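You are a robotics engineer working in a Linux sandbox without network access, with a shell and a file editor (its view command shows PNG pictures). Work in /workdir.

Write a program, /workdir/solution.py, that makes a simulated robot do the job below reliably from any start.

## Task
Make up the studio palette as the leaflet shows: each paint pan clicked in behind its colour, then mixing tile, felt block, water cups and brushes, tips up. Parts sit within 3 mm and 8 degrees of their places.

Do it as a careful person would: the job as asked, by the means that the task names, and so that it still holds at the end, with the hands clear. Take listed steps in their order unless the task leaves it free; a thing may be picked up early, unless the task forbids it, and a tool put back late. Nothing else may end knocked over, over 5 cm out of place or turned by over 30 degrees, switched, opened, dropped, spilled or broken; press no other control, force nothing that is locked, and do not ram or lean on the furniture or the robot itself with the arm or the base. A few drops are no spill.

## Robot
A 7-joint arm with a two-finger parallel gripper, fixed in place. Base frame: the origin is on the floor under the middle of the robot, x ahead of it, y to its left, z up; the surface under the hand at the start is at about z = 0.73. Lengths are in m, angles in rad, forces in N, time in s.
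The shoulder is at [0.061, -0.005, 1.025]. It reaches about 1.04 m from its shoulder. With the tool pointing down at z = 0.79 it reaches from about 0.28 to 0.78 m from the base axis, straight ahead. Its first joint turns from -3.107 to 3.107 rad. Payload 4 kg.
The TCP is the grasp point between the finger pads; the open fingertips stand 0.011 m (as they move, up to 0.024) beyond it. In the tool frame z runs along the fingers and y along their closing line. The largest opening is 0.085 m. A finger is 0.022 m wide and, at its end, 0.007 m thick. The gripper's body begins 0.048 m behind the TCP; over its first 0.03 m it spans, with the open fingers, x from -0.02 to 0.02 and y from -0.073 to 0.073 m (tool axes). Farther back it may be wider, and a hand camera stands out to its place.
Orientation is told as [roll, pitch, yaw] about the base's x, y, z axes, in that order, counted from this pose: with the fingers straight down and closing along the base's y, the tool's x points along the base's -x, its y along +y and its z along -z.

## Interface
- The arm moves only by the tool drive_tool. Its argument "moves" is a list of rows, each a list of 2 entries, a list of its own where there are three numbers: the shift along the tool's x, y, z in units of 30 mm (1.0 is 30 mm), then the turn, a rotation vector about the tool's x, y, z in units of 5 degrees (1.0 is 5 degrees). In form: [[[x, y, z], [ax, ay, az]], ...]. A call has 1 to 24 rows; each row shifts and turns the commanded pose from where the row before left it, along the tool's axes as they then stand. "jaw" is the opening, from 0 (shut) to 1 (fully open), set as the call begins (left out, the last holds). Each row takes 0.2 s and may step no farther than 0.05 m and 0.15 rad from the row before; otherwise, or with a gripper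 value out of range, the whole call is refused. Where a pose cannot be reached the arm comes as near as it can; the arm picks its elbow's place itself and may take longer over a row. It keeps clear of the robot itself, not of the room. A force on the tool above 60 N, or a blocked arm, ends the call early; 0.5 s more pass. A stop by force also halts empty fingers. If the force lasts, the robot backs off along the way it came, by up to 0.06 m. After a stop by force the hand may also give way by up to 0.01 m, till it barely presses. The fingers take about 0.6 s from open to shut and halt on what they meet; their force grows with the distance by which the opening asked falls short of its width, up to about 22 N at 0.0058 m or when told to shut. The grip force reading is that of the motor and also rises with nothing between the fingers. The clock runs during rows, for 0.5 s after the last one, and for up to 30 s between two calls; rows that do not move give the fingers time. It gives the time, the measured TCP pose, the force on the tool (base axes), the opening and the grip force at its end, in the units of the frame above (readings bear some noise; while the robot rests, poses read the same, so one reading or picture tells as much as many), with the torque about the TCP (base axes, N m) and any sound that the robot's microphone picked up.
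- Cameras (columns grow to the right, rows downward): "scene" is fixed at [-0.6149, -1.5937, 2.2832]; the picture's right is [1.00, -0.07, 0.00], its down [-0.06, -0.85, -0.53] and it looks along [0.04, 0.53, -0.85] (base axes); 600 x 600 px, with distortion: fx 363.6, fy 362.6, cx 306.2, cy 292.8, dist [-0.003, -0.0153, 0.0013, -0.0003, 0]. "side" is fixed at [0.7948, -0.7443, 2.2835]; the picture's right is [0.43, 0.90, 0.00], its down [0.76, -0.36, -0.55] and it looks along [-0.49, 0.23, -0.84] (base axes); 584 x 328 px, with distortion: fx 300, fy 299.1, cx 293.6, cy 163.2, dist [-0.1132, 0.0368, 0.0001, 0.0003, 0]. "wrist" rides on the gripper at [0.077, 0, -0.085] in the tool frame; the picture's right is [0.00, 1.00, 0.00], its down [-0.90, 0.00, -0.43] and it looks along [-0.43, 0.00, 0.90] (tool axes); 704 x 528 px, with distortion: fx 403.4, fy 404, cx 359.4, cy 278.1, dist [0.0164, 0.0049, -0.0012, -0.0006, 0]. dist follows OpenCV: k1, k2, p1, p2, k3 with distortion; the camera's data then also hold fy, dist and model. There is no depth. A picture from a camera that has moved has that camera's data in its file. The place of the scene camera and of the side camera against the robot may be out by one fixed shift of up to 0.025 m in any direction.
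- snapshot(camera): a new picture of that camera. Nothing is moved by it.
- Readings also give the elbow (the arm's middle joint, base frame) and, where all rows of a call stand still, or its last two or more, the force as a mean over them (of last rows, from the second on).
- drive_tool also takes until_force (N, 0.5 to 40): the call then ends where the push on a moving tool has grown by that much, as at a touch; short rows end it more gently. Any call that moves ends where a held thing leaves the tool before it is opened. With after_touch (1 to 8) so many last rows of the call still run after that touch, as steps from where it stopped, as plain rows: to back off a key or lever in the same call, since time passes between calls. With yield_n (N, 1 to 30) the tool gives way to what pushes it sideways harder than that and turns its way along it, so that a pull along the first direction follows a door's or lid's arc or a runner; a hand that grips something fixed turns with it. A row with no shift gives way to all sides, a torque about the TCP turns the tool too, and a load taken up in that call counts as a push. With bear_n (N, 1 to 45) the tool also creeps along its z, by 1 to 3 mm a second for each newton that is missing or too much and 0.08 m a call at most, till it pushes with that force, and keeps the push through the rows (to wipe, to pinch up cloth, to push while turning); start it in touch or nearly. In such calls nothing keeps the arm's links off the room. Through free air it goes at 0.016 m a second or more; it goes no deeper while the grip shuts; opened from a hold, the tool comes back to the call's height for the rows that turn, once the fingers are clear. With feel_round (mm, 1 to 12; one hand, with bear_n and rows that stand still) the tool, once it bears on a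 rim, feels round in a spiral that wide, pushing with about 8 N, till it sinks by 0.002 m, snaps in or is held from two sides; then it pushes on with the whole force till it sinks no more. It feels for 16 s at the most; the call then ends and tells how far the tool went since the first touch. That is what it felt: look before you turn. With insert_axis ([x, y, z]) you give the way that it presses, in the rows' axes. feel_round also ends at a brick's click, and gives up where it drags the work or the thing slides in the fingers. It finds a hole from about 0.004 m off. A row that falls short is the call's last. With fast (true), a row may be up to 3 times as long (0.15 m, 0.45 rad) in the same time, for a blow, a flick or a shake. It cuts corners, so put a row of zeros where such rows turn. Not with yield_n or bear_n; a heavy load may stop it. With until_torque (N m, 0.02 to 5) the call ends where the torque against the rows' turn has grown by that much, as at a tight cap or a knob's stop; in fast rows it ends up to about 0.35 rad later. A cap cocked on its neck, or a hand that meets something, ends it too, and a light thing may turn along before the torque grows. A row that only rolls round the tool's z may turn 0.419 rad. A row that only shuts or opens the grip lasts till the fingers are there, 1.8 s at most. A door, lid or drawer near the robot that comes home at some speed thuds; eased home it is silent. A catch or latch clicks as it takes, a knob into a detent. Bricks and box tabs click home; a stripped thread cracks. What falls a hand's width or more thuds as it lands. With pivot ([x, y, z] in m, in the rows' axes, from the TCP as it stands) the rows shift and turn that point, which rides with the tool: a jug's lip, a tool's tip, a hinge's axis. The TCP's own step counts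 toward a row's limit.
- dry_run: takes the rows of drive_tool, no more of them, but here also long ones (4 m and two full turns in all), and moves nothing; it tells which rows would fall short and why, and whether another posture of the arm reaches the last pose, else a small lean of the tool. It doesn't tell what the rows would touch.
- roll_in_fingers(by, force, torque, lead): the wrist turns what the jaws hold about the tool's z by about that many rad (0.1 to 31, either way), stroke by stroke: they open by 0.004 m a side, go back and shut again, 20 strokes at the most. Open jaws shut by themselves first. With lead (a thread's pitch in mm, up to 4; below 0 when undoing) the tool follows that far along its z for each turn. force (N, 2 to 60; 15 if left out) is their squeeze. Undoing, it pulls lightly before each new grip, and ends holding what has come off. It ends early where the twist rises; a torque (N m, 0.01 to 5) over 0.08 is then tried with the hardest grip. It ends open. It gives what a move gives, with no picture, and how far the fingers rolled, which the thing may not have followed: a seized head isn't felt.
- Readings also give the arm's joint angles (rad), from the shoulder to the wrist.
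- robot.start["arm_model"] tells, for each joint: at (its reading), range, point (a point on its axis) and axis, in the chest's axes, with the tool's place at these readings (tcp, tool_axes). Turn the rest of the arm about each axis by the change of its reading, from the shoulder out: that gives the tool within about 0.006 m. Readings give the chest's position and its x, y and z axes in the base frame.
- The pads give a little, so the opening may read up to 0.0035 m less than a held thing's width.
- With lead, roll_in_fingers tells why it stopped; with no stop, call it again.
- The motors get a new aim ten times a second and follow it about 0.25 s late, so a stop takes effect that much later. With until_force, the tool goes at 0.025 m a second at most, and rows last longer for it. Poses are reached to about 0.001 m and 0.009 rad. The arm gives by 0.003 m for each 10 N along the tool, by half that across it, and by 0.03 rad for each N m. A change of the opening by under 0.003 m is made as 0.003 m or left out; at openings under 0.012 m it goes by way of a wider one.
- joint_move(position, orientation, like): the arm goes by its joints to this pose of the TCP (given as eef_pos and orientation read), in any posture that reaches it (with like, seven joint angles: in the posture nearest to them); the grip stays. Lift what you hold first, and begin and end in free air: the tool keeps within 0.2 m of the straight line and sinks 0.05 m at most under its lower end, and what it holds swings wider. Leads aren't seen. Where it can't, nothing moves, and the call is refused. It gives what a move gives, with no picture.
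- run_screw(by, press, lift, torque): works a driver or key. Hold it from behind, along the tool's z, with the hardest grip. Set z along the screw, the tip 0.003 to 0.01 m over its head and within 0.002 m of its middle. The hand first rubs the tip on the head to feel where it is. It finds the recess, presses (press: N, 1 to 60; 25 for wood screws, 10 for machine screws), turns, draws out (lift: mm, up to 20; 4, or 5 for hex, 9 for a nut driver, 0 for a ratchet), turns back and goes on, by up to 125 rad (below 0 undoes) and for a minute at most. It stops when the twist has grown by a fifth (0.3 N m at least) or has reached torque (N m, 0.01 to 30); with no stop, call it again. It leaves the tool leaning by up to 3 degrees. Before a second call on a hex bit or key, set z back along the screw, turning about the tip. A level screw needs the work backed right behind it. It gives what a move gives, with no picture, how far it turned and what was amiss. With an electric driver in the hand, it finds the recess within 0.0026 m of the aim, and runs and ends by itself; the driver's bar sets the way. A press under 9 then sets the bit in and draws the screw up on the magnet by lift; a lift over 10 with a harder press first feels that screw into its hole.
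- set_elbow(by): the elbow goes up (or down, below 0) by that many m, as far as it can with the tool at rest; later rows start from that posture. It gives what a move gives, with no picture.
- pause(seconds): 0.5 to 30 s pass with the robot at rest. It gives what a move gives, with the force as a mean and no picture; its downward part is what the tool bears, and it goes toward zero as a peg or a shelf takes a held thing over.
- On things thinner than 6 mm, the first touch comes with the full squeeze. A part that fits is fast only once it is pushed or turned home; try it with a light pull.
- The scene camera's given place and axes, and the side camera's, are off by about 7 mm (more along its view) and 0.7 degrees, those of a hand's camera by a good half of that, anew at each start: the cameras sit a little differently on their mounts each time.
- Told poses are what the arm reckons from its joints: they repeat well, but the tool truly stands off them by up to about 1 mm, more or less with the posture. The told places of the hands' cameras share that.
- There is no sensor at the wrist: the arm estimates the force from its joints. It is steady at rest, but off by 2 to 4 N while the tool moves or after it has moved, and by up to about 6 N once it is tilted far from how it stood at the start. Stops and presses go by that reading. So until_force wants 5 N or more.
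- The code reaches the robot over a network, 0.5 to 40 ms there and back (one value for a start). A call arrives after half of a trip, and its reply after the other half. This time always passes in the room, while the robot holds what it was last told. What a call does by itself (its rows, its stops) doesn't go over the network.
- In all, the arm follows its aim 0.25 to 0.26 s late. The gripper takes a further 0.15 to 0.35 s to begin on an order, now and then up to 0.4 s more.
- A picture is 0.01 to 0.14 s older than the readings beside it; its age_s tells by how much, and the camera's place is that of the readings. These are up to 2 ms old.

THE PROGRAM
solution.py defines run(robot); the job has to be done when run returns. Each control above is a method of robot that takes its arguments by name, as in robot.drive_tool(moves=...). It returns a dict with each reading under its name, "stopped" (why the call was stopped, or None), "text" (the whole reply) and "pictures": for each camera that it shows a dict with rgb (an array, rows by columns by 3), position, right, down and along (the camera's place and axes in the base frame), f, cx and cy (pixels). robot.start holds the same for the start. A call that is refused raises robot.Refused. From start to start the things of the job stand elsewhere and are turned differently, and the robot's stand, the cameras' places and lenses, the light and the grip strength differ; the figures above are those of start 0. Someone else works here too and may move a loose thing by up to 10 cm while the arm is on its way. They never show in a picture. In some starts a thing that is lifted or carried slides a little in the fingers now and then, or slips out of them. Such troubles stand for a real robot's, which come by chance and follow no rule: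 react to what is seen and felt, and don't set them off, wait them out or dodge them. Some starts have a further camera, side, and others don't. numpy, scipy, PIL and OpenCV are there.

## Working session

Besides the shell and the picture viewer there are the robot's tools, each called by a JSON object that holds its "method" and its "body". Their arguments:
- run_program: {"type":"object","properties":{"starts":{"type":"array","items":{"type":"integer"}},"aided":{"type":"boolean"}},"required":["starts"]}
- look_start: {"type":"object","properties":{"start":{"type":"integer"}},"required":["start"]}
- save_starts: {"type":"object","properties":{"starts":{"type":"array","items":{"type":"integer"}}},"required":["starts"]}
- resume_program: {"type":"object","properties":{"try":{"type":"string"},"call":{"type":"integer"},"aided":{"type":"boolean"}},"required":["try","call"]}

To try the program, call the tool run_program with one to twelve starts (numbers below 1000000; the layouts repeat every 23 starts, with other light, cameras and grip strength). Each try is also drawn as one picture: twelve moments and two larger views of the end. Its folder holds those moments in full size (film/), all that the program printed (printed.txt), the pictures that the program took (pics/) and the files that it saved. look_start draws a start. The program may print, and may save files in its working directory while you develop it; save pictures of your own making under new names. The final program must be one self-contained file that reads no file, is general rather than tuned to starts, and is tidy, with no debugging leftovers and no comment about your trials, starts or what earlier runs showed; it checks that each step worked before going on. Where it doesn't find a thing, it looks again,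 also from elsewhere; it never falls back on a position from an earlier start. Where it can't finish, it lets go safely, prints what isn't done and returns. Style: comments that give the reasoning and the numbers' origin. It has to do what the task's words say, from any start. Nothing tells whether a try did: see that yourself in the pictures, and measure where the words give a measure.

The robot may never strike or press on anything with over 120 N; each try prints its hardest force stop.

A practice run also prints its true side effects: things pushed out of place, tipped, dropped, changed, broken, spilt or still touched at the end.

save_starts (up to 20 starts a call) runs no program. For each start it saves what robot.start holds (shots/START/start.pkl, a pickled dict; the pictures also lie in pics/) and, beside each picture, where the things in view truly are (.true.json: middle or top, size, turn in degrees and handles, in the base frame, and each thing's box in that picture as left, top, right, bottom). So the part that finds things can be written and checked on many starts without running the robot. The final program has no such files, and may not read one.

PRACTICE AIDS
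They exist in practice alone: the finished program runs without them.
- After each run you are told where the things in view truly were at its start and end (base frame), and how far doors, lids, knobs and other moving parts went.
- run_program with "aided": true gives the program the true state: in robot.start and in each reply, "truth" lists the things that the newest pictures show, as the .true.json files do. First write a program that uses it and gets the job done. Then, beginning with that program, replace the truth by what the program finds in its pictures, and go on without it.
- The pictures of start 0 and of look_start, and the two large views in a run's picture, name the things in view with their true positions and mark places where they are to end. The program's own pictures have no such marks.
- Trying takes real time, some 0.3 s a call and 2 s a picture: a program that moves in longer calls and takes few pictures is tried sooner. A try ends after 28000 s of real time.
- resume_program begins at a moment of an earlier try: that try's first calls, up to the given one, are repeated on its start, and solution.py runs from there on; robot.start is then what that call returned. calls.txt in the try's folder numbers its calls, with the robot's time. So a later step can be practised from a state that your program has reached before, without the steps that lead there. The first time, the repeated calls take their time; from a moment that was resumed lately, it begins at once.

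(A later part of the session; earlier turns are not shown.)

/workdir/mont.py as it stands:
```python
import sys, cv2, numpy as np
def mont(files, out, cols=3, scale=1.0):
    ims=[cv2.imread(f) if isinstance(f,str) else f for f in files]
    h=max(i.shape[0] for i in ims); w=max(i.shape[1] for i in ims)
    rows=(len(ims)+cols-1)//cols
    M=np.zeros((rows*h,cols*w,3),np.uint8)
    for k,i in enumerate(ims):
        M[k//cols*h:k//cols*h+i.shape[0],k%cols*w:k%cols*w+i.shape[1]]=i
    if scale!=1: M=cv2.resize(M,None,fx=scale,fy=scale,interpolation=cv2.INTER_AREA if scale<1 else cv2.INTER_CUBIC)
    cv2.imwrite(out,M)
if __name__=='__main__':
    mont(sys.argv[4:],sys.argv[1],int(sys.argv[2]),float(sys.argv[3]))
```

```bash
cd /workdir; python3 mont.py v/a.png 4 0.7 shots/{12,13,14,15,16,17,18,19,20,21,22}/pics/000_wrist.png
python3 - <<'E'
import json,pickle
for s in range(12,23):
    d=pickle.load(open(f'shots/{s}/start.pkl','rb'))
    print(s,d['eef_pos'],d['orientation'],d['chest position'], d['pictures']['wrist']['rgb'].shape, d['pictures']['wrist']['f'])
    T={}
    for c in ['scene','wrist','side']:
        for i,t in enumerate(json.load(open(f'shots/{s}/pics/000_{c}.true.json'))['things']):
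            T[(t['name'],tuple(t['centre']))]=t
    print('   ',[(t['name'].split()[-1],t['centre'][:2],t['yaw']) for t in T.values() if 'pan' not in t['name']])
    print('   ',[(t['name'].split()[0],t['centre'][:2],t['yaw']) for t in T.values() if 'pan' in t['name']][:4], sum('pan' in t['name'] for t in T.values()))
E
```

```text
12 [0.4611, 0.1247, 1.0257] [0.0, -0.003, -0.002] [0.0001, 0.0001, 1.0248] (528, 704, 3) 403.4
    [('palette', [0.54, 0.073], -93.0), ('cup', [0.63, -0.156], 96.0), ('brush', [0.688, -0.166], -86.0), ('cup', [0.63, -0.245], -86.0), ('brush', [0.693, -0.236], -86.0), ('tile', [0.566, -0.209], -86.0), ('block', [0.5, -0.195], 16.0)]
    [('yellow', [0.644, 0.36], -90.0), ('orange', [0.528, 0.304], -90.0), ('red', [0.702, 0.416], -90.0), ('pink', [0.586, 0.36], -90.0)] 9
13 [0.5408, -0.0508, 1.0156] [0.0, 0.002, -0.002] [-0.0, 0.0001, 1.0249] (528, 704, 3) 403.4
    [('palette', [0.551, 0.077], -97.0), ('cup', [0.621, -0.169], -81.0), ('brush', [0.684, -0.164], -81.0), ('cup', [0.634, -0.248], -81.0), ('brush', [0.695, -0.233], -81.0), ('tile', [0.567, -0.219], -81.0), ('block', [0.509, -0.228], -81.0)]
    [('yellow', [0.644, 0.36], -90.0), ('orange', [0.528, 0.304], -90.0), ('red', [0.702, 0.416], -90.0), ('pink', [0.586, 0.36], -90.0)] 9
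14 [0.3637, 0.3546, 0.9999] [0.0, 0.0, 0.0] [-0.0, -0.0001, 1.0246] (528, 704, 3) 403.4
    [('palette', [0.545, 0.011], -87.0), ('cup', [0.652, -0.23], -143.0), ('brush', [0.702, -0.223], -86.0), ('cup', [0.644, -0.302], -86.0), ('brush', [0.707, -0.293], -86.0), ('tile', [0.581, -0.266], -86.0), ('block', [0.522, -0.269], -86.0)]
    [('yellow', [0.644, 0.31], -90.0), ('orange', [0.528, 0.254], -90.0), ('red', [0.702, 0.366], -90.0), ('pink', [0.586, 0.31], -90.0)] 9
15 [0.3454, 0.3012, 1.0095] [0.0, 0.0, 0.0] [-0.0002, -0.0001, 1.0246] (528, 704, 3) 403.4
    [('palette', [0.541, 0.015], -84.0), ('cup', [0.645, -0.239], -90.0), ('brush', [0.708, -0.245], -90.0), ('cup', [0.645, -0.319], -90.0), ('brush', [0.708, -0.315], -90.0), ('tile', [0.584, -0.279], -90.0), ('block', [0.525, -0.278], -90.0)]
    [('yellow', [0.644, 0.31], -90.0), ('orange', [0.528, 0.254], -90.0), ('red', [0.702, 0.366], -90.0), ('pink', [0.586, 0.31], -90.0)] 9
16 [0.452, 0.0866, 1.0648] [0.0, -0.002, 0.0] [0.0001, 0.0, 1.0248] (528, 704, 3) 403.4
    [('palette', [0.618, -0.039], -82.0), ('cup', [0.69, -0.265], -90.0), ('brush', [0.753, -0.27], -90.0), ('cup', [0.69, -0.345], -90.0), ('brush', [0.753, -0.34], -90.0), ('tile', [0.629, -0.305], -90.0), ('block', [0.55, -0.299], 24.0)]
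    [('yellow', [0.694, 0.26], -90.0), ('orange', [0.578, 0.204], -90.0), ('red', [0.752, 0.316], -90.0), ('pink', [0.636, 0.26], -90.0)] 9
17 [0.5418, 0.0515, 0.9906] [0.0, 0.0, 0.0] [-0.0001, -0.0001, 1.0247] (528, 704, 3) 403.4
    [('palette', [0.539, 0.072], -85.0), ('cup', [0.622, -0.171], -85.0), ('brush', [0.685, -0.171], -85.0), ('cup', [0.629, -0.251], -85.0), ('brush', [0.691, -0.24], -85.0), ('tile', [0.565, -0.216], -85.0), ('block', [0.506, -0.221], -85.0)]
    [('yellow', [0.644, 0.36], -90.0), ('orange', [0.528, 0.304], -90.0), ('red', [0.702, 0.416], -90.0), ('pink', [0.586, 0.36], -90.0)] 9
18 [0.5374, -0.0795, 1.0198] [0.0, 0.002, 0.002] [0.0, 0.0002, 1.0248] (528, 704, 3) 403.4
    [('palette', [0.542, 0.07], -103.0), ('cup', [0.64, -0.165], -90.0), ('brush', [0.703, -0.17], -90.0), ('cup', [0.64, -0.245], -90.0), ('brush', [0.703, -0.24], -90.0), ('tile', [0.579, -0.205], -90.0), ('block', [0.513, -0.185], -171.0)]
    [('yellow', [0.644, 0.36], -90.0), ('orange', [0.528, 0.304], -90.0), ('red', [0.702, 0.416], -90.0), ('pink', [0.586, 0.36], -90.0)] 9
19 [0.3699, 0.3009, 0.9723] [0.002, 0.0, 0.002] [-0.0002, -0.0001, 1.0247] (528, 704, 3) 403.4
    [('palette', [0.541, -0.028], -86.0), ('cup', [0.629, -0.265], -93.0), ('brush', [0.692, -0.273], -93.0), ('cup', [0.624, -0.345], -93.0), ('brush', [0.688, -0.343], -93.0), ('tile', [0.566, -0.301], -93.0), ('block', [0.507, -0.297], -93.0)]
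    [('yellow', [0.644, 0.26], -90.0), ('orange', [0.528, 0.204], -90.0), ('red', [0.702, 0.316], -90.0), ('pink', [0.586, 0.26], -90.0)] 9
20 [0.3928, 0.2852, 0.9983] [0.0, 0.0, -0.002] [0.0001, -0.0001, 1.0247] (528, 704, 3) 403.4
    [('palette', [0.557, 0.026], -83.0), ('cup', [0.655, -0.255], 171.0), ('brush', [0.705, -0.268], -106.0), ('cup', [0.624, -0.322], -106.0), ('brush', [0.686, -0.335], -106.0), ('tile', [0.577, -0.267], -106.0), ('block', [0.505, -0.249], 4.0)]
    [('yellow', [0.644, 0.31], -90.0), ('orange', [0.528, 0.254], -90.0), ('red', [0.702, 0.366], -90.0), ('pink', [0.586, 0.31], -90.0)] 9
21 [0.3204, 0.3299, 1.0601] [0.0, 0.0, 0.0] [-0.0001, -0.0, 1.0248] (528, 704, 3) 403.4
    [('palette', [0.544, 0.072], -103.0), ('cup', [0.64, -0.165], -90.0), ('brush', [0.703, -0.17], -90.0), ('cup', [0.64, -0.245], -90.0), ('brush', [0.703, -0.24], -90.0), ('tile', [0.579, -0.205], -90.0), ('block', [0.52, -0.205], -90.0)]
    [('yellow', [0.644, 0.36], -90.0), ('orange', [0.528, 0.304], -90.0), ('red', [0.702, 0.416], -90.0), ('pink', [0.586, 0.36], -90.0)] 9
22 [0.5397, 0.0657, 0.9747] [-0.002, 0.0, 0.0] [-0.0001, 0.0001, 1.0249] (528, 704, 3) 403.4
    [('palette', [0.543, 0.064], -85.0), ('cup', [0.639, -0.163], 175.0), ('brush', [0.693, -0.175], -81.0), ('cup', [0.642, -0.259], -81.0), ('brush', [0.704, -0.244], -81.0), ('tile', [0.576, -0.229], -81.0), ('block', [0.518, -0.238], -81.0)]
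    [('yellow', [0.644, 0.36], -90.0), ('orange', [0.528, 0.304], -90.0), ('red', [0.702, 0.416], -90.0), ('pink', [0.586, 0.36], -90.0)] 9
```

View /workdir/v/a.png

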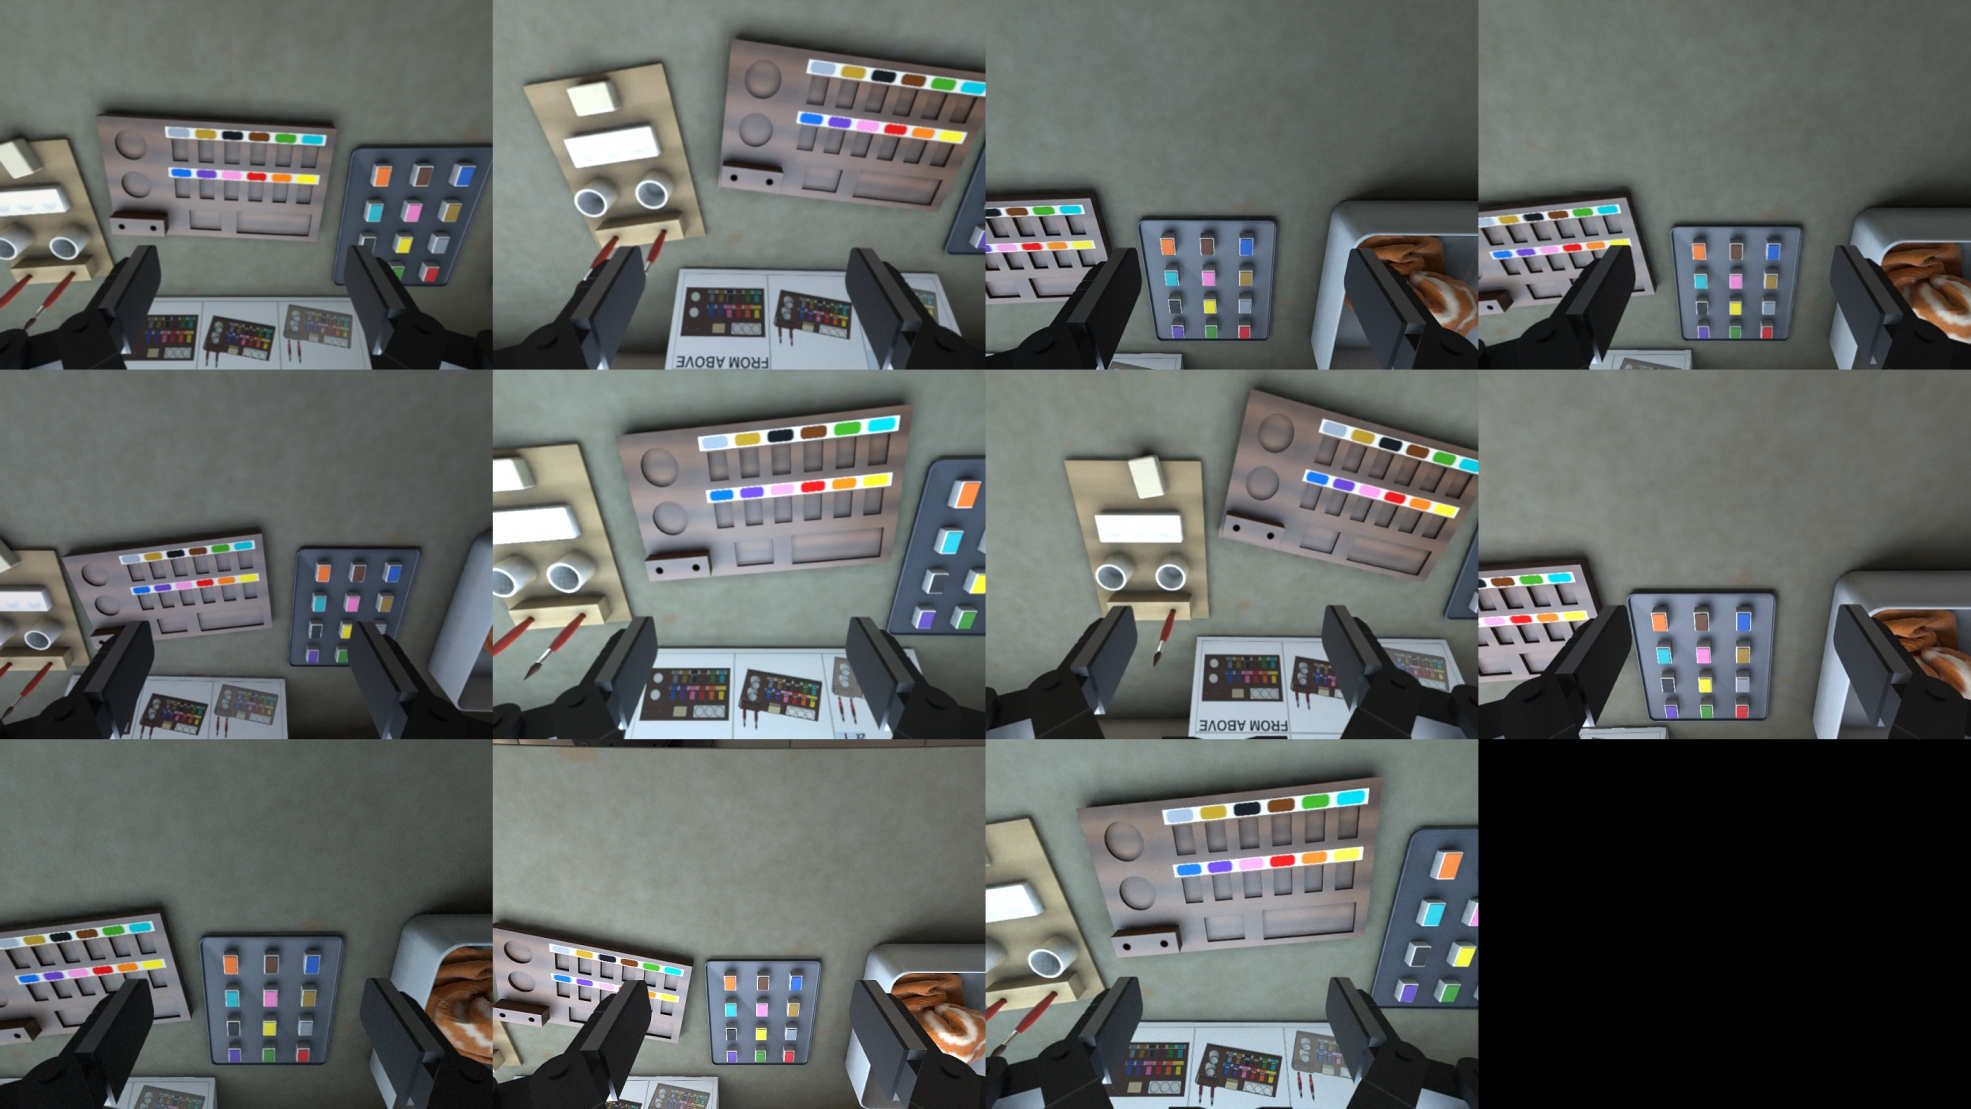

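View /workdir/runs/003_start1/pics/000_wrist.png

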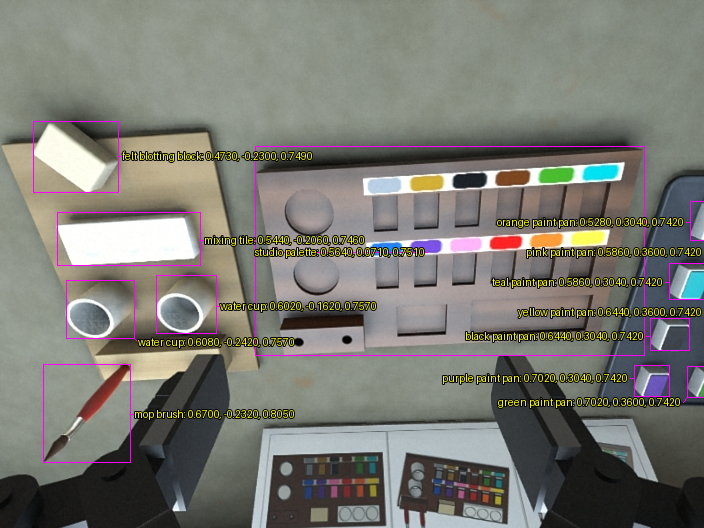

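```bash
cd /workdir; python3 - <<'E'
import cv2
from mont import mont
L=[]
for s in (0,4,16):
    a=cv2.imread(f'shots/{s}/pics/000_scene.png'); b=cv2.imread(f'shots/{s}/pics/000_side.png'); print(a.shape,b.shape)
    L.append(cv2.resize(a[40:300,380:600],None,fx=2.6,fy=2.6,interpolation=cv2.INTER_CUBIC))
for s in (0,4,16):
    b=cv2.imread(f'shots/{s}/pics/000_side.png')
    L.append(cv2.resize(b[100:,300:],None,fx=2.2,fy=2.2,interpolation=cv2.INTER_CUBIC))
mont(L,'v/a.png',3)
E
```

```text
(600, 600, 3) (328, 584, 3)
(600, 600, 3) (328, 584, 3)
(600, 600, 3) (328, 584, 3)
```

View /workdir/v/a.png

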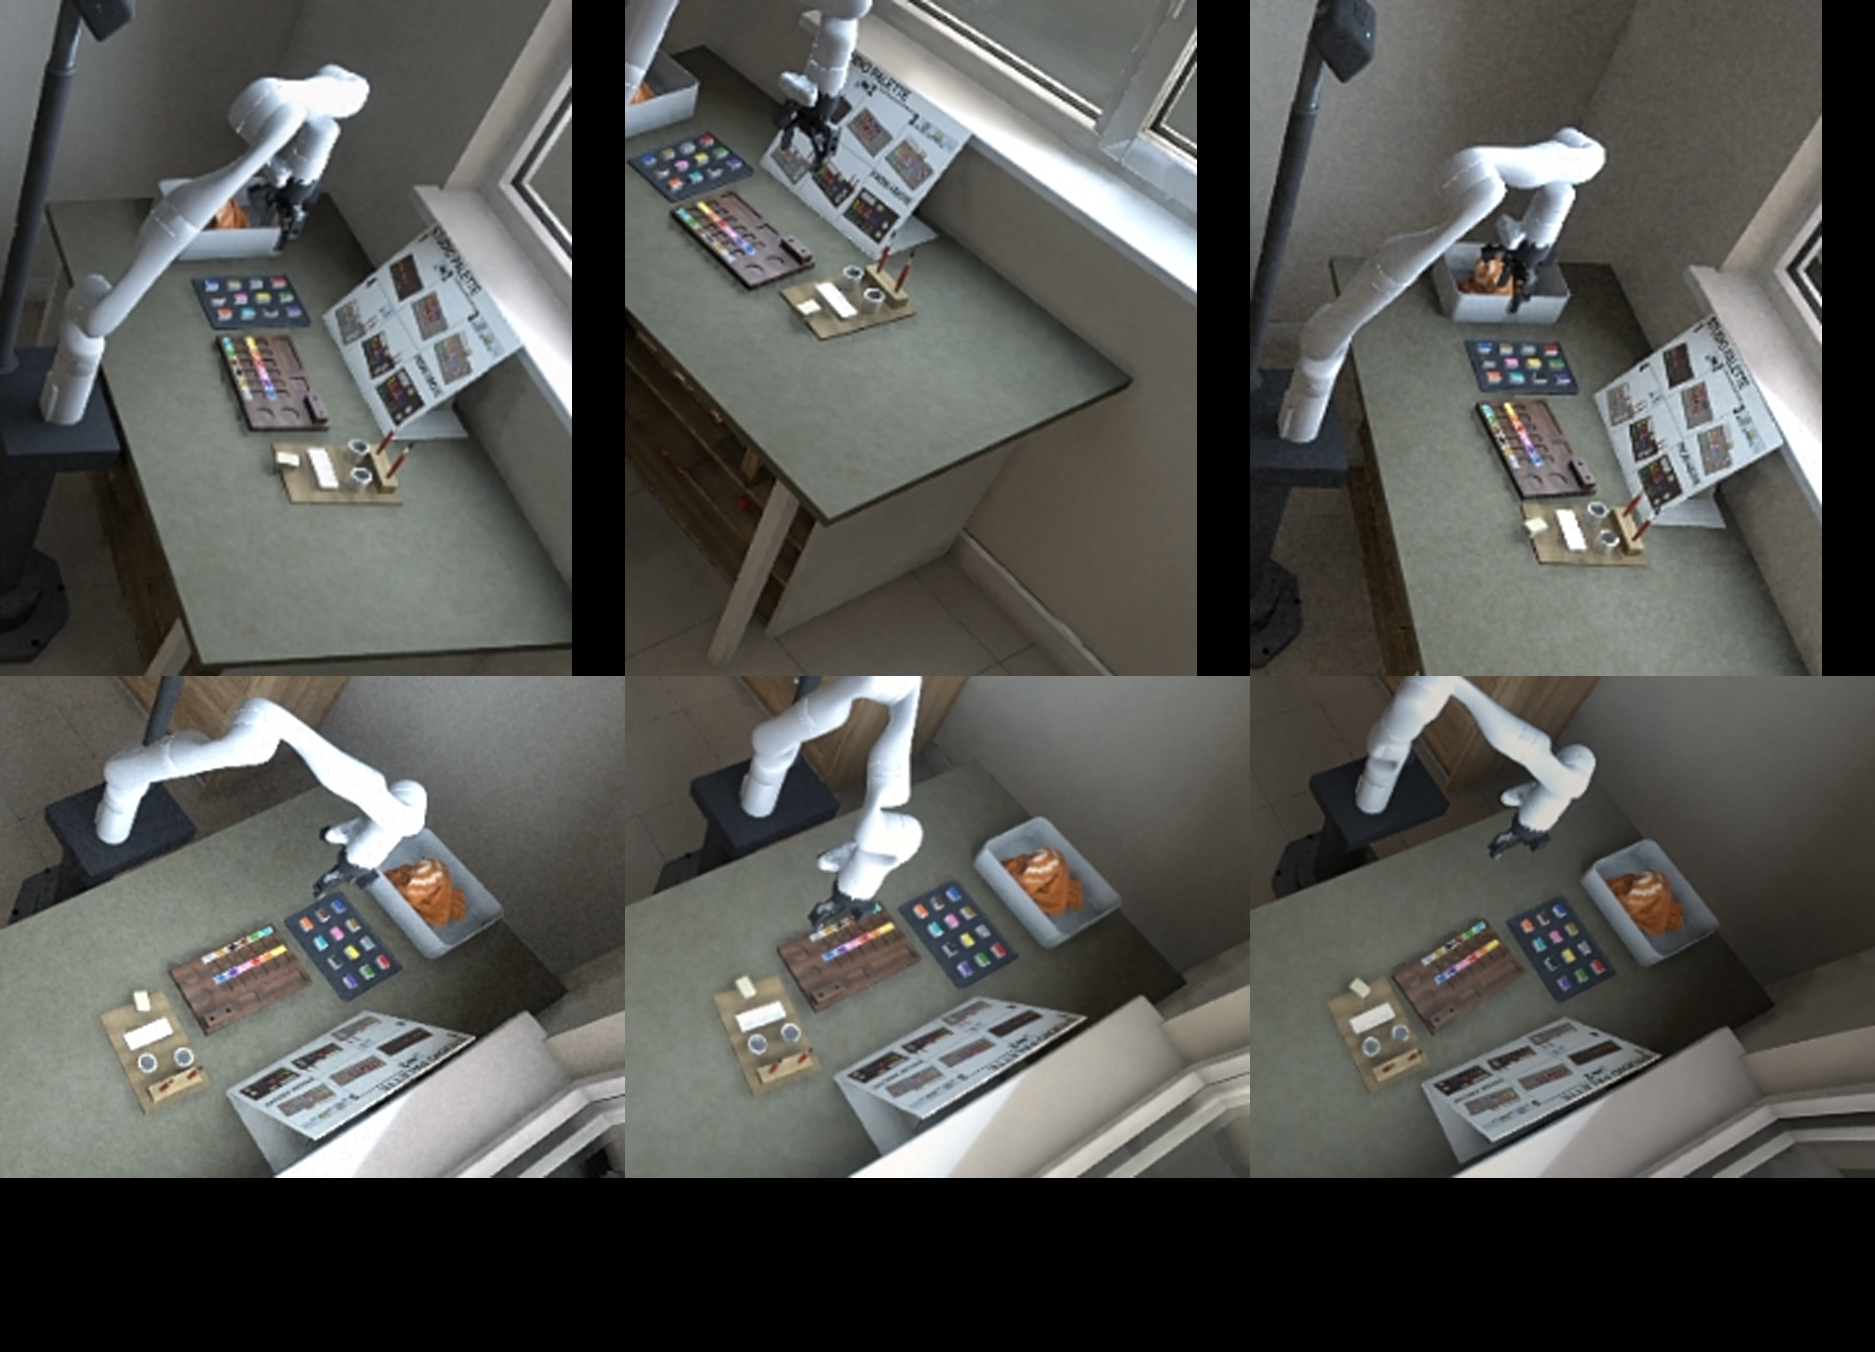

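```bash
cd /workdir; cat > solution.py <<'E'
import numpy as np, pickle, time
from scipy.spatial.transform import Rotation as Rot
R0=np.diag([-1.,1,-1])
def rot_of(o): return Rot.from_euler('xyz',o).as_matrix()@R0
class Arm:
    def __init__(s,robot):
        s.r=robot; s.last=robot.start; s.log=[]
    @property
    def p(s): return np.array(s.last['eef_pos'])
    @property
    def R(s): return rot_of(s.last['orientation'])
    def go(s,p,R,step=0.04,**kw):
        p0,R0_=s.p,s.R
        rv=Rot.from_matrix(R0_.T@R).as_rotvec()
        n=int(max(1,np.ceil(np.linalg.norm(p-p0)/step),np.ceil(np.linalg.norm(rv)/0.13)))
        rows=[];Rc=R0_
        for i in range(n):
            rows.append([list(Rc.T@(p-p0)/n/0.03),list(np.degrees(rv/n)/5)])
            Rc=Rc@Rot.from_rotvec(rv/n).as_matrix()
        for i in range(0,n,24):
            s.last=s.r.drive_tool(moves=rows[i:i+24],**kw)
        print('go',np.round(p,4),'err',np.round((s.p-p)*1000,1),np.round(np.degrees(Rot.from_matrix(s.R@R.T).as_rotvec()),2),s.last['stopped'],s.last['time_s'],s.last['ft_force'],list(s.last.get('pictures',{})))
    def snap(s):
        r=s.r.snapshot(camera='wrist')
        s.log.append(r)
        return r
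def run(robot):
    a=Arm(robot)
    a.go(np.array([0.55,0.03,1.10]),rot_of([0,-0.75,0])); print(a.last['text']); print(a.last.keys())
    r=a.snap(); print(r['text']); print(r.keys())
    a.go(np.array([0.66,0.10,1.0]),rot_of([0,-0.75,0])); a.snap()
    a.go(np.array([0.66,-0.05,1.0]),rot_of([0,-0.75,0])); a.snap()
    a.go(np.array([0.66,0.03,0.90]),rot_of([0,-0.6,0])); a.snap()
    for p in [(0.56,0.06,0.95),(0.58,0.10,0.85),(0.58,-0.02,0.85),(0.62,0.06,0.82),(0.62,0.36,0.92),(0.586,0.36,0.80),(0.62,-0.21,0.95),(0.56,-0.21,0.85)]:
        a.go(np.array(p),rot_of([0,0,0])); a.snap()
    a.go(np.array([0.56,0.06,0.9]),rot_of([0,0,0]),jaw=0.3); a.snap()
    a.go(np.array([0.56,0.06,0.9]),rot_of([0,0,0]),jaw=0.0); a.snap()
    a.go(np.array([0.56,0.06,0.9]),rot_of([0,0,1.5]),jaw=1); a.snap(); print(a.last['text'])
    a.go(np.array([0.56,0.06,0.9]),rot_of([0,0,0]),jaw=1);
    a.go(np.array([0.56,0.06,0.9]),rot_of([0,0,-1.5]),jaw=1); a.snap(); print(a.last['text'])
    pickle.dump(a.log,open('log.pkl','wb'))
E
```

```text
(no output)
```

{"method": "run_program", "body": {"starts": [0], "aided": true}}

```text
start 0: the program ran to its end; ended at 33 s after 33 calls; force stops 0; side effects: none; picture: runs/004_start0/film.png
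truly, at the start (base frame, m): studio palette middle [0.566, 0.063, 0.751], turned -93.0 degrees; water cup middle [0.666, -0.184, 0.757], turned -23.0 degrees; mop brush middle [0.709, -0.196, 0.805], turned -95.0 degrees; water cup middle [0.64, -0.265, 0.757], turned -95.0 degrees; mop brush middle [0.703, -0.266, 0.805], turned -95.0 degrees; mixing tile middle [0.583, -0.221, 0.746], turned -95.0 degrees; felt blotting block middle [0.511, -0.195, 0.749], turned -20.0 degrees; yellow paint pan middle [0.644, 0.36, 0.742], turned -90.0 degrees; orange paint pan middle [0.528, 0.304, 0.742], turned -90.0 degrees; red paint pan middle [0.702, 0.416, 0.742], turned -90.0 degrees; pink paint pan middle [0.586, 0.36, 0.742], turned -90.0 degrees; purple paint pan middle [0.702, 0.304, 0.742], turned -90.0 degrees; blue paint pan middle [0.528, 0.416, 0.742], turned -90.0 degrees; teal paint pan middle [0.586, 0.304, 0.742], turned -90.0 degrees; green paint pan middle [0.702, 0.36, 0.742], turned -90.0 degrees; brown paint pan middle [0.528, 0.36, 0.742], turned -90.0 degrees
truly, at the end (base frame, m): studio palette middle [0.566, 0.063, 0.751], turned -93.0 degrees; water cup middle [0.666, -0.184, 0.757], turned -23.0 degrees; mop brush middle [0.709, -0.196, 0.805], turned -95.0 degrees; water cup middle [0.64, -0.265, 0.757], turned -95.0 degrees; mop brush middle [0.703, -0.266, 0.805], turned -95.0 degrees; mixing tile middle [0.583, -0.221, 0.746], turned -95.0 degrees; felt blotting block middle [0.511, -0.195, 0.749], turned -20.0 degrees; yellow paint pan middle [0.644, 0.36, 0.742], turned -90.0 degrees; orange paint pan middle [0.528, 0.304, 0.742], turned -90.0 degrees; red paint pan middle [0.702, 0.416, 0.742], turned -90.0 degrees; pink paint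 pan middle [0.586, 0.36, 0.742], turned -90.0 degrees; purple paint pan middle [0.702, 0.304, 0.742], turned -90.0 degrees; blue paint pan middle [0.528, 0.416, 0.742], turned -90.0 degrees; teal paint pan middle [0.586, 0.304, 0.742], turned -90.0 degrees; green paint pan middle [0.702, 0.36, 0.742], turned -90.0 degrees; brown paint pan middle [0.528, 0.36, 0.742], turned -90.0 degrees
t_keys(['stopped', 'text', 'taken', 'truth', 'pictures'])
go [0.66 0.1  1.  ] err [ 0.7  1.3 -0.7] [-0.29 -0.    0.3 ] None 3.5 [-2.0, 1.1, -0.3] []
go [ 0.66 -0.05  1.  ] err [-0.9 -0.3  0.2] [ 0.08 -0.23 -0.15] None 4.8 [-0.5, 2.2, 0.2] []
go [0.66 0.03 0.9 ] err [ 0.2 -0.9 -0.1] [-0.33  0.17  0.  ] None 6.1 [0.0, 0.8, 0.1] []
go [0.56 0.06 0.95] err [0.1 0.4 0.1] [ 0.29 -0.11  0.  ] None 7.7 [1.4, -0.1, 0.3] []
go [0.58 0.1  0.85] err [-0.2 -0.2  0.4] [-0.29  0.4  -0.11] None 8.9 [0.6, -0.9, 0.4] []
go [ 0.58 -0.02  0.85] err [-0.2 -0.6 -0.7] [ 0.29 -0.34  0.12] None 10.2 [0.7, -0.6, 0.2] []
go [0.62 0.06 0.82] err [ 0.2  0.1 -0.2] [-0.29  0.23 -0.11] None 11.3 [0.0, -1.1, 0.4] []
go [0.62 0.36 0.92] err [-1.  -0.3  1.5] [ 0.11 -0.29  0.  ] None 13.4 [0.1, -0.6, 0.5] []
go [0.586 0.36  0.8  ] err [-0.6  0.6 -0.9] [0.11 0.   0.11] None 14.9 [0.8, -1.3, 0.8] []
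go [ 0.62 -0.21  0.95] err [0.4 1.7 1.5] [ 0.11 -0.11  0.11] None 19.2 [0.0, -0.1, -0.3] []
go [ 0.56 -0.21  0.85] err [-0.2  0.6 -0.2] [0.   0.11 0.  ] None 20.3 [-0.1, 0.1, 1.5] []
go [0.56 0.06 0.9 ] err [ 0.4 -3.  -1.7] [-0.11  0.11 -0.11] None 23.1 [-0.1, 0.7, 0.5] []
go [0.56 0.06 0.9 ] err [0.3 0.9 0.5] [-0.11  0.11 -0.11] None 25.0 [-0.5, 0.0, -1.1] []
go [0.56 0.06 0.9 ] err [-0.5  0.   0.2] [  0.04   0.11 -27.22] None 27.8 [0.1, -0.2, 1.3] []
time_s: 27.8
eef_pos: [0.5595, 0.06, 0.9002]
orientation: [0.002, 0.0, 1.025]
ft_force: [0.1, -0.2, 1.3]
moment: [0.05, 0.07, -0.01]
grip_width: 0.0852
gripper_force: 0.2
joint angles: [-0.426, 1.503, -2.049, 1.501, 1.529, 2.051, 3.063]
elbow: [0.4358, -0.1869, 1.0588]
out of reach, approached as far as the arm can: row 9 (row 9: joint 6, 7 at its end (1 is at the shoulder); short by 0.0 m and 0.105 rad)
joints allow a turn about the tool's z of: [6.283, 0.0]
chest position: [0.0, 0.0, 1.0248]
chest axes: [[1.0, 0.0, 0.0], [0.0, 1.0, 0.0], [0.0, 0.0, 1.0]]
go [0.56 0.06 0.9 ] err [0.3 0.2 0.4] [-0.   -0.23 -0.4 ] None 29.9 [0.6, 0.0, 0.3] []
go [0.56 0.06 0.9 ] err [0.5 0.2 0.1] [-0.12  0.11  0.23] None 32.8 [-1.2, -1.3, 0.5] []
time_s: 32.8
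eef_pos: [0.5605, 0.0602, 0.9001]
orientation: [-0.002, -0.002, -1.496]
ft_force: [-1.2, -1.3, 0.5]
moment: [0.3, -0.2, 0.08]
grip_width: 0.0852
gripper_force: 0.0
joint angles: [-0.52, 1.103, -1.475, 1.496, 1.096, 1.522, 0.707]
elbow: [0.378, -0.195, 1.22]
joints allow a turn about the tool's z of: [5.411, -2.443]
chest position: [0.0, 0.0, 1.0248]
chest axes: [[1.0, 0.0, 0.0], [0.0, 1.0, 0.0], [0.0, 0.0, 1.0]]
```

```bash
cd /workdir; ls runs/004_start0 runs/004_start0/pics; head -40 runs/004_start0/printed.txt; cat runs/004_start0/calls.txt | head; python3 - <<'E'
import pickle,cv2,numpy as np
from mont import mont
L=pickle.load(open('runs/004_start0/log.pkl','rb'))
im=[l['pictures']['wrist']['rgb'][:,:,::-1] for l in L]
mont([i[::-1,::-1] for i in im[:4]],'v/a.png',2,1.3)
mont(im[4:10],'v/b.png',3,0.95)
mont(im[10:],'v/c.png',3,0.95)
print(L[5]['truth']); print(L[5]['taken'])
E
```

```text
runs/004_start0:
calls.txt
film
film.png
log.pkl
pics
printed.txt
solution.py

runs/004_start0/pics:
000_scene.json
000_scene.png
000_side.json
000_side.png
000_wrist.json
000_wrist.png
002_wrist.json
002_wrist.png
004_wrist.json
004_wrist.png
006_wrist.json
006_wrist.png
009_wrist.json
009_wrist.png
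011_wrist.json
011_wrist.png
013_wrist.json
013_wrist.png
015_wrist.json
015_wrist.png
018_wrist.json
018_wrist.png
020_wrist.json
020_wrist.png
022_wrist.json
022_wrist.png
025_wrist.json
025_wrist.png
027_wrist.json
027_wrist.png
029_wrist.json
029_wrist.png
032_wrist.json
032_wrist.png
034_wrist.json
034_wrist.png
038_wrist.json
038_wrist.png
go [0.55 0.03 1.1 ] err [ 0.1 -1.   0.3] [ 0.25  0.06 -0.17] None 1.9 [0.0, 2.7, -0.5] []
time_s: 1.9
eef_pos: [0.5501, 0.029, 1.1003]
orientation: [0.006, -0.749, -0.007]
ft_force: [0.0, 2.7, -0.5]
moment: [-0.23, -0.05, -0.18]
grip_width: 0.0852
gripper_force: 0.2
joint angles: [-0.269, -0.016, -0.358, 1.972, 0.133, 0.442, 2.946]
elbow: [0.0501, -0.0031, 1.4452]
joints allow a turn about the tool's z of: [5.934, 0.0]
chest position: [0.0, 0.0, 1.0248]
chest axes: [[1.0, 0.0, 0.0], [0.0, 1.0, 0.0], [0.0, 0.0, 1.0]]
dict_keys(['stopped', 'text', 'time_s', 'eef_pos', 'orientation', 'ft_force', 'moment', 'grip_width', 'gripper_force', 'joint angles', 'elbow', "joints allow a turn about the tool's z of", 'chest position', 'chest axes', 'truth', 'pictures'])
taken
dict_keys(['stopped', 'text', 'taken', 'truth', 'pictures'])
go [0.66 0.1  1.  ] err [ 0.7  1.3 -0.7] [-0.29 -0.    0.3 ] None 3.5 [-2.0, 1.1, -0.3] []
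go [ 0.66 -0.05  1.  ] err [-0.9 -0.3  0.2] [ 0.08 -0.23 -0.15] None 4.8 [-0.5, 2.2, 0.2] []
go [0.66 0.03 0.9 ] err [ 0.2 -0.9 -0.1] [-0.33  0.17  0.  ] None 6.1 [0.0, 0.8, 0.1] []
go [0.56 0.06 0.95] err [0.1 0.4 0.1] [ 0.29 -0.11  0.  ] None 7.7 [1.4, -0.1, 0.3] []
go [0.58 0.1  0.85] err [-0.2 -0.2  0.4] [-0.29  0.4  -0.11] None 8.9 [0.6, -0.9, 0.4] []
go [ 0.58 -0.02  0.85] err [-0.2 -0.6 -0.7] [ 0.29 -0.34  0.12] None 10.2 [0.7, -0.6, 0.2] []
go [0.62 0.06 0.82] err [ 0.2  0.1 -0.2] [-0.29  0.23 -0.11] None 11.3 [0.0, -1.1, 0.4] []
go [0.62 0.36 0.92] err [-1.  -0.3  1.5] [ 0.11 -0.29  0.  ] None 13.4 [0.1, -0.6, 0.5] []
go [0.586 0.36  0.8  ] err [-0.6  0.6 -0.9] [0.11 0.   0.11] None 14.9 [0.8, -1.3, 0.8] []
go [ 0.62 -0.21  0.95] err [0.4 1.7 1.5] [ 0.11 -0.11  0.11] None 19.2 [0.0, -0.1, -0.3] []
go [ 0.56 -0.21  0.85] err [-0.2  0.6 -0.2] [0.   0.11 0.  ] None 20.3 [-0.1, 0.1, 1.5] []
go [0.56 0.06 0.9 ] err [ 0.4 -3.  -1.7] [-0.11  0.11 -0.11] None 23.1 [-0.1, 0.7, 0.5] []
go [0.56 0.06 0.9 ] err [0.3 0.9 0.5] [-0.11  0.11 -0.11] None 25.0 [-0.5, 0.0, -1.1] []
go [0.56 0.06 0.9 ] err [-0.5  0.   0.2] [  0.04   0.11 -27.22] None 27.8 [0.1, -0.2, 1.3] []
time_s: 27.8
eef_pos: [0.5595, 0.06, 0.9002]
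orientation: [0.002, 0.0, 1.025]
ft_force: [0.1, -0.2, 1.3]
moment: [0.05, 0.07, -0.01]
grip_width: 0.0852
gripper_force: 0.2
joint angles: [-0.426, 1.503, -2.049, 1.501, 1.529, 2.051, 3.063]
elbow: [0.4358, -0.1869, 1.0588]
out of reach, approached as far as the arm can: row 9 (row 9: joint 6, 7 at its end (1 is at the shoulder); short by 0.0 m and 0.105 rad)
1 1.9 s drive_tool
2 1.9 s snapshot
3 3.5 s drive_tool
4 3.5 s snapshot
5 4.8 s drive_tool
6 4.8 s snapshot
7 6.1 s drive_tool
8 6.1 s snapshot
9 7.7 s drive_tool
10 7.7 s snapshot
[{'name': 'studio palette', 'centre': [0.566, 0.063, 0.751], 'size': [0.31, 0.176, 0.042], 'yaw': -93.0, 'tilt': 0, 'foot_top_z': [0.73, 0.772]}, {'name': 'water cup', 'centre': [0.666, -0.184, 0.757], 'size': [0.04, 0.04, 0.038], 'yaw': -23.0, 'tilt': 0, 'foot_top_z': [0.738, 0.776]}, {'name': 'mop brush', 'centre': [0.709, -0.196, 0.805], 'size': [0.012, 0.012, 0.135], 'yaw': -95.0, 'tilt': 0, 'foot_top_z': [0.738, 0.873]}, {'name': 'water cup', 'centre': [0.64, -0.265, 0.757], 'size': [0.04, 0.04, 0.038], 'yaw': -95.0, 'tilt': 0, 'foot_top_z': [0.738, 0.776]}, {'name': 'mop brush', 'centre': [0.703, -0.266, 0.805], 'size': [0.012, 0.012, 0.135], 'yaw': -95.0, 'tilt': 0, 'foot_top_z': [0.738, 0.873]}, {'name': 'mixing tile', 'centre': [0.583, -0.221, 0.746], 'size': [0.11, 0.038, 0.016], 'yaw': -95.0, 'tilt': 0, 'foot_top_z': [0.738, 0.754]}, {'name': 'felt blotting block', 'centre': [0.511, -0.195, 0.749], 'size': [0.046, 0.032, 0.022], 'yaw': -20.0, 'tilt': 0, 'foot_top_z': [0.738, 0.76]}, {'name': 'yellow paint pan', 'centre': [0.644, 0.36, 0.742], 'size': [0.02, 0.03, 0.016], 'yaw': -90.0, 'tilt': 0, 'foot_top_z': [0.734, 0.75]}, {'name': 'orange paint pan', 'centre': [0.528, 0.304, 0.742], 'size': [0.02, 0.03, 0.016], 'yaw': -90.0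, 'tilt': 0, 'foot_top_z': [0.734, 0.75]}, {'name': 'red paint pan', 'centre': [0.702, 0.416, 0.742], 'size': [0.02, 0.03, 0.016], 'yaw': -90.0, 'tilt': 0, 'foot_top_z': [0.734, 0.75]}, {'name': 'pink paint pan', 'centre': [0.586, 0.36, 0.742], 'size': [0.02, 0.03, 0.016], 'yaw': -90.0, 'tilt': 0, 'foot_top_z': [0.734, 0.75]}, {'name': 'purple paint pan', 'centre': [0.702, 0.304, 0.742], 'size': [0.02, 0.03, 0.016], 'yaw': -90.0, 'tilt': 0, 'foot_top_z': [0.734, 0.75]}, {'name': 'blue paint pan', 'centre': [0.528, 0.416, 0.742], 'size': [0.02, 0.03, 0.016], 'yaw': -90.0, 'tilt': 0, 'foot_top_z': [0.734, 0.75]}, {'name': 'teal paint pan', 'centre': [0.586, 0.304, 0.742], 'size': [0.02, 0.03, 0.016], 'yaw': -90.0, 'tilt': 0, 'foot_top_z': [0.734, 0.75]}, {'name': 'green paint pan', 'centre': [0.702, 0.36, 0.742], 'size': [0.02, 0.03, 0.016], 'yaw': -90.0, 'tilt': 0, 'foot_top_z': [0.734, 0.75]}, {'name': 'brown paint pan', 'centre': [0.528, 0.36, 0.742], 'size': [0.02, 0.03, 0.016], 'yaw': -90.0, 'tilt': 0, 'foot_top_z': [0.734, 0.75]}]
```

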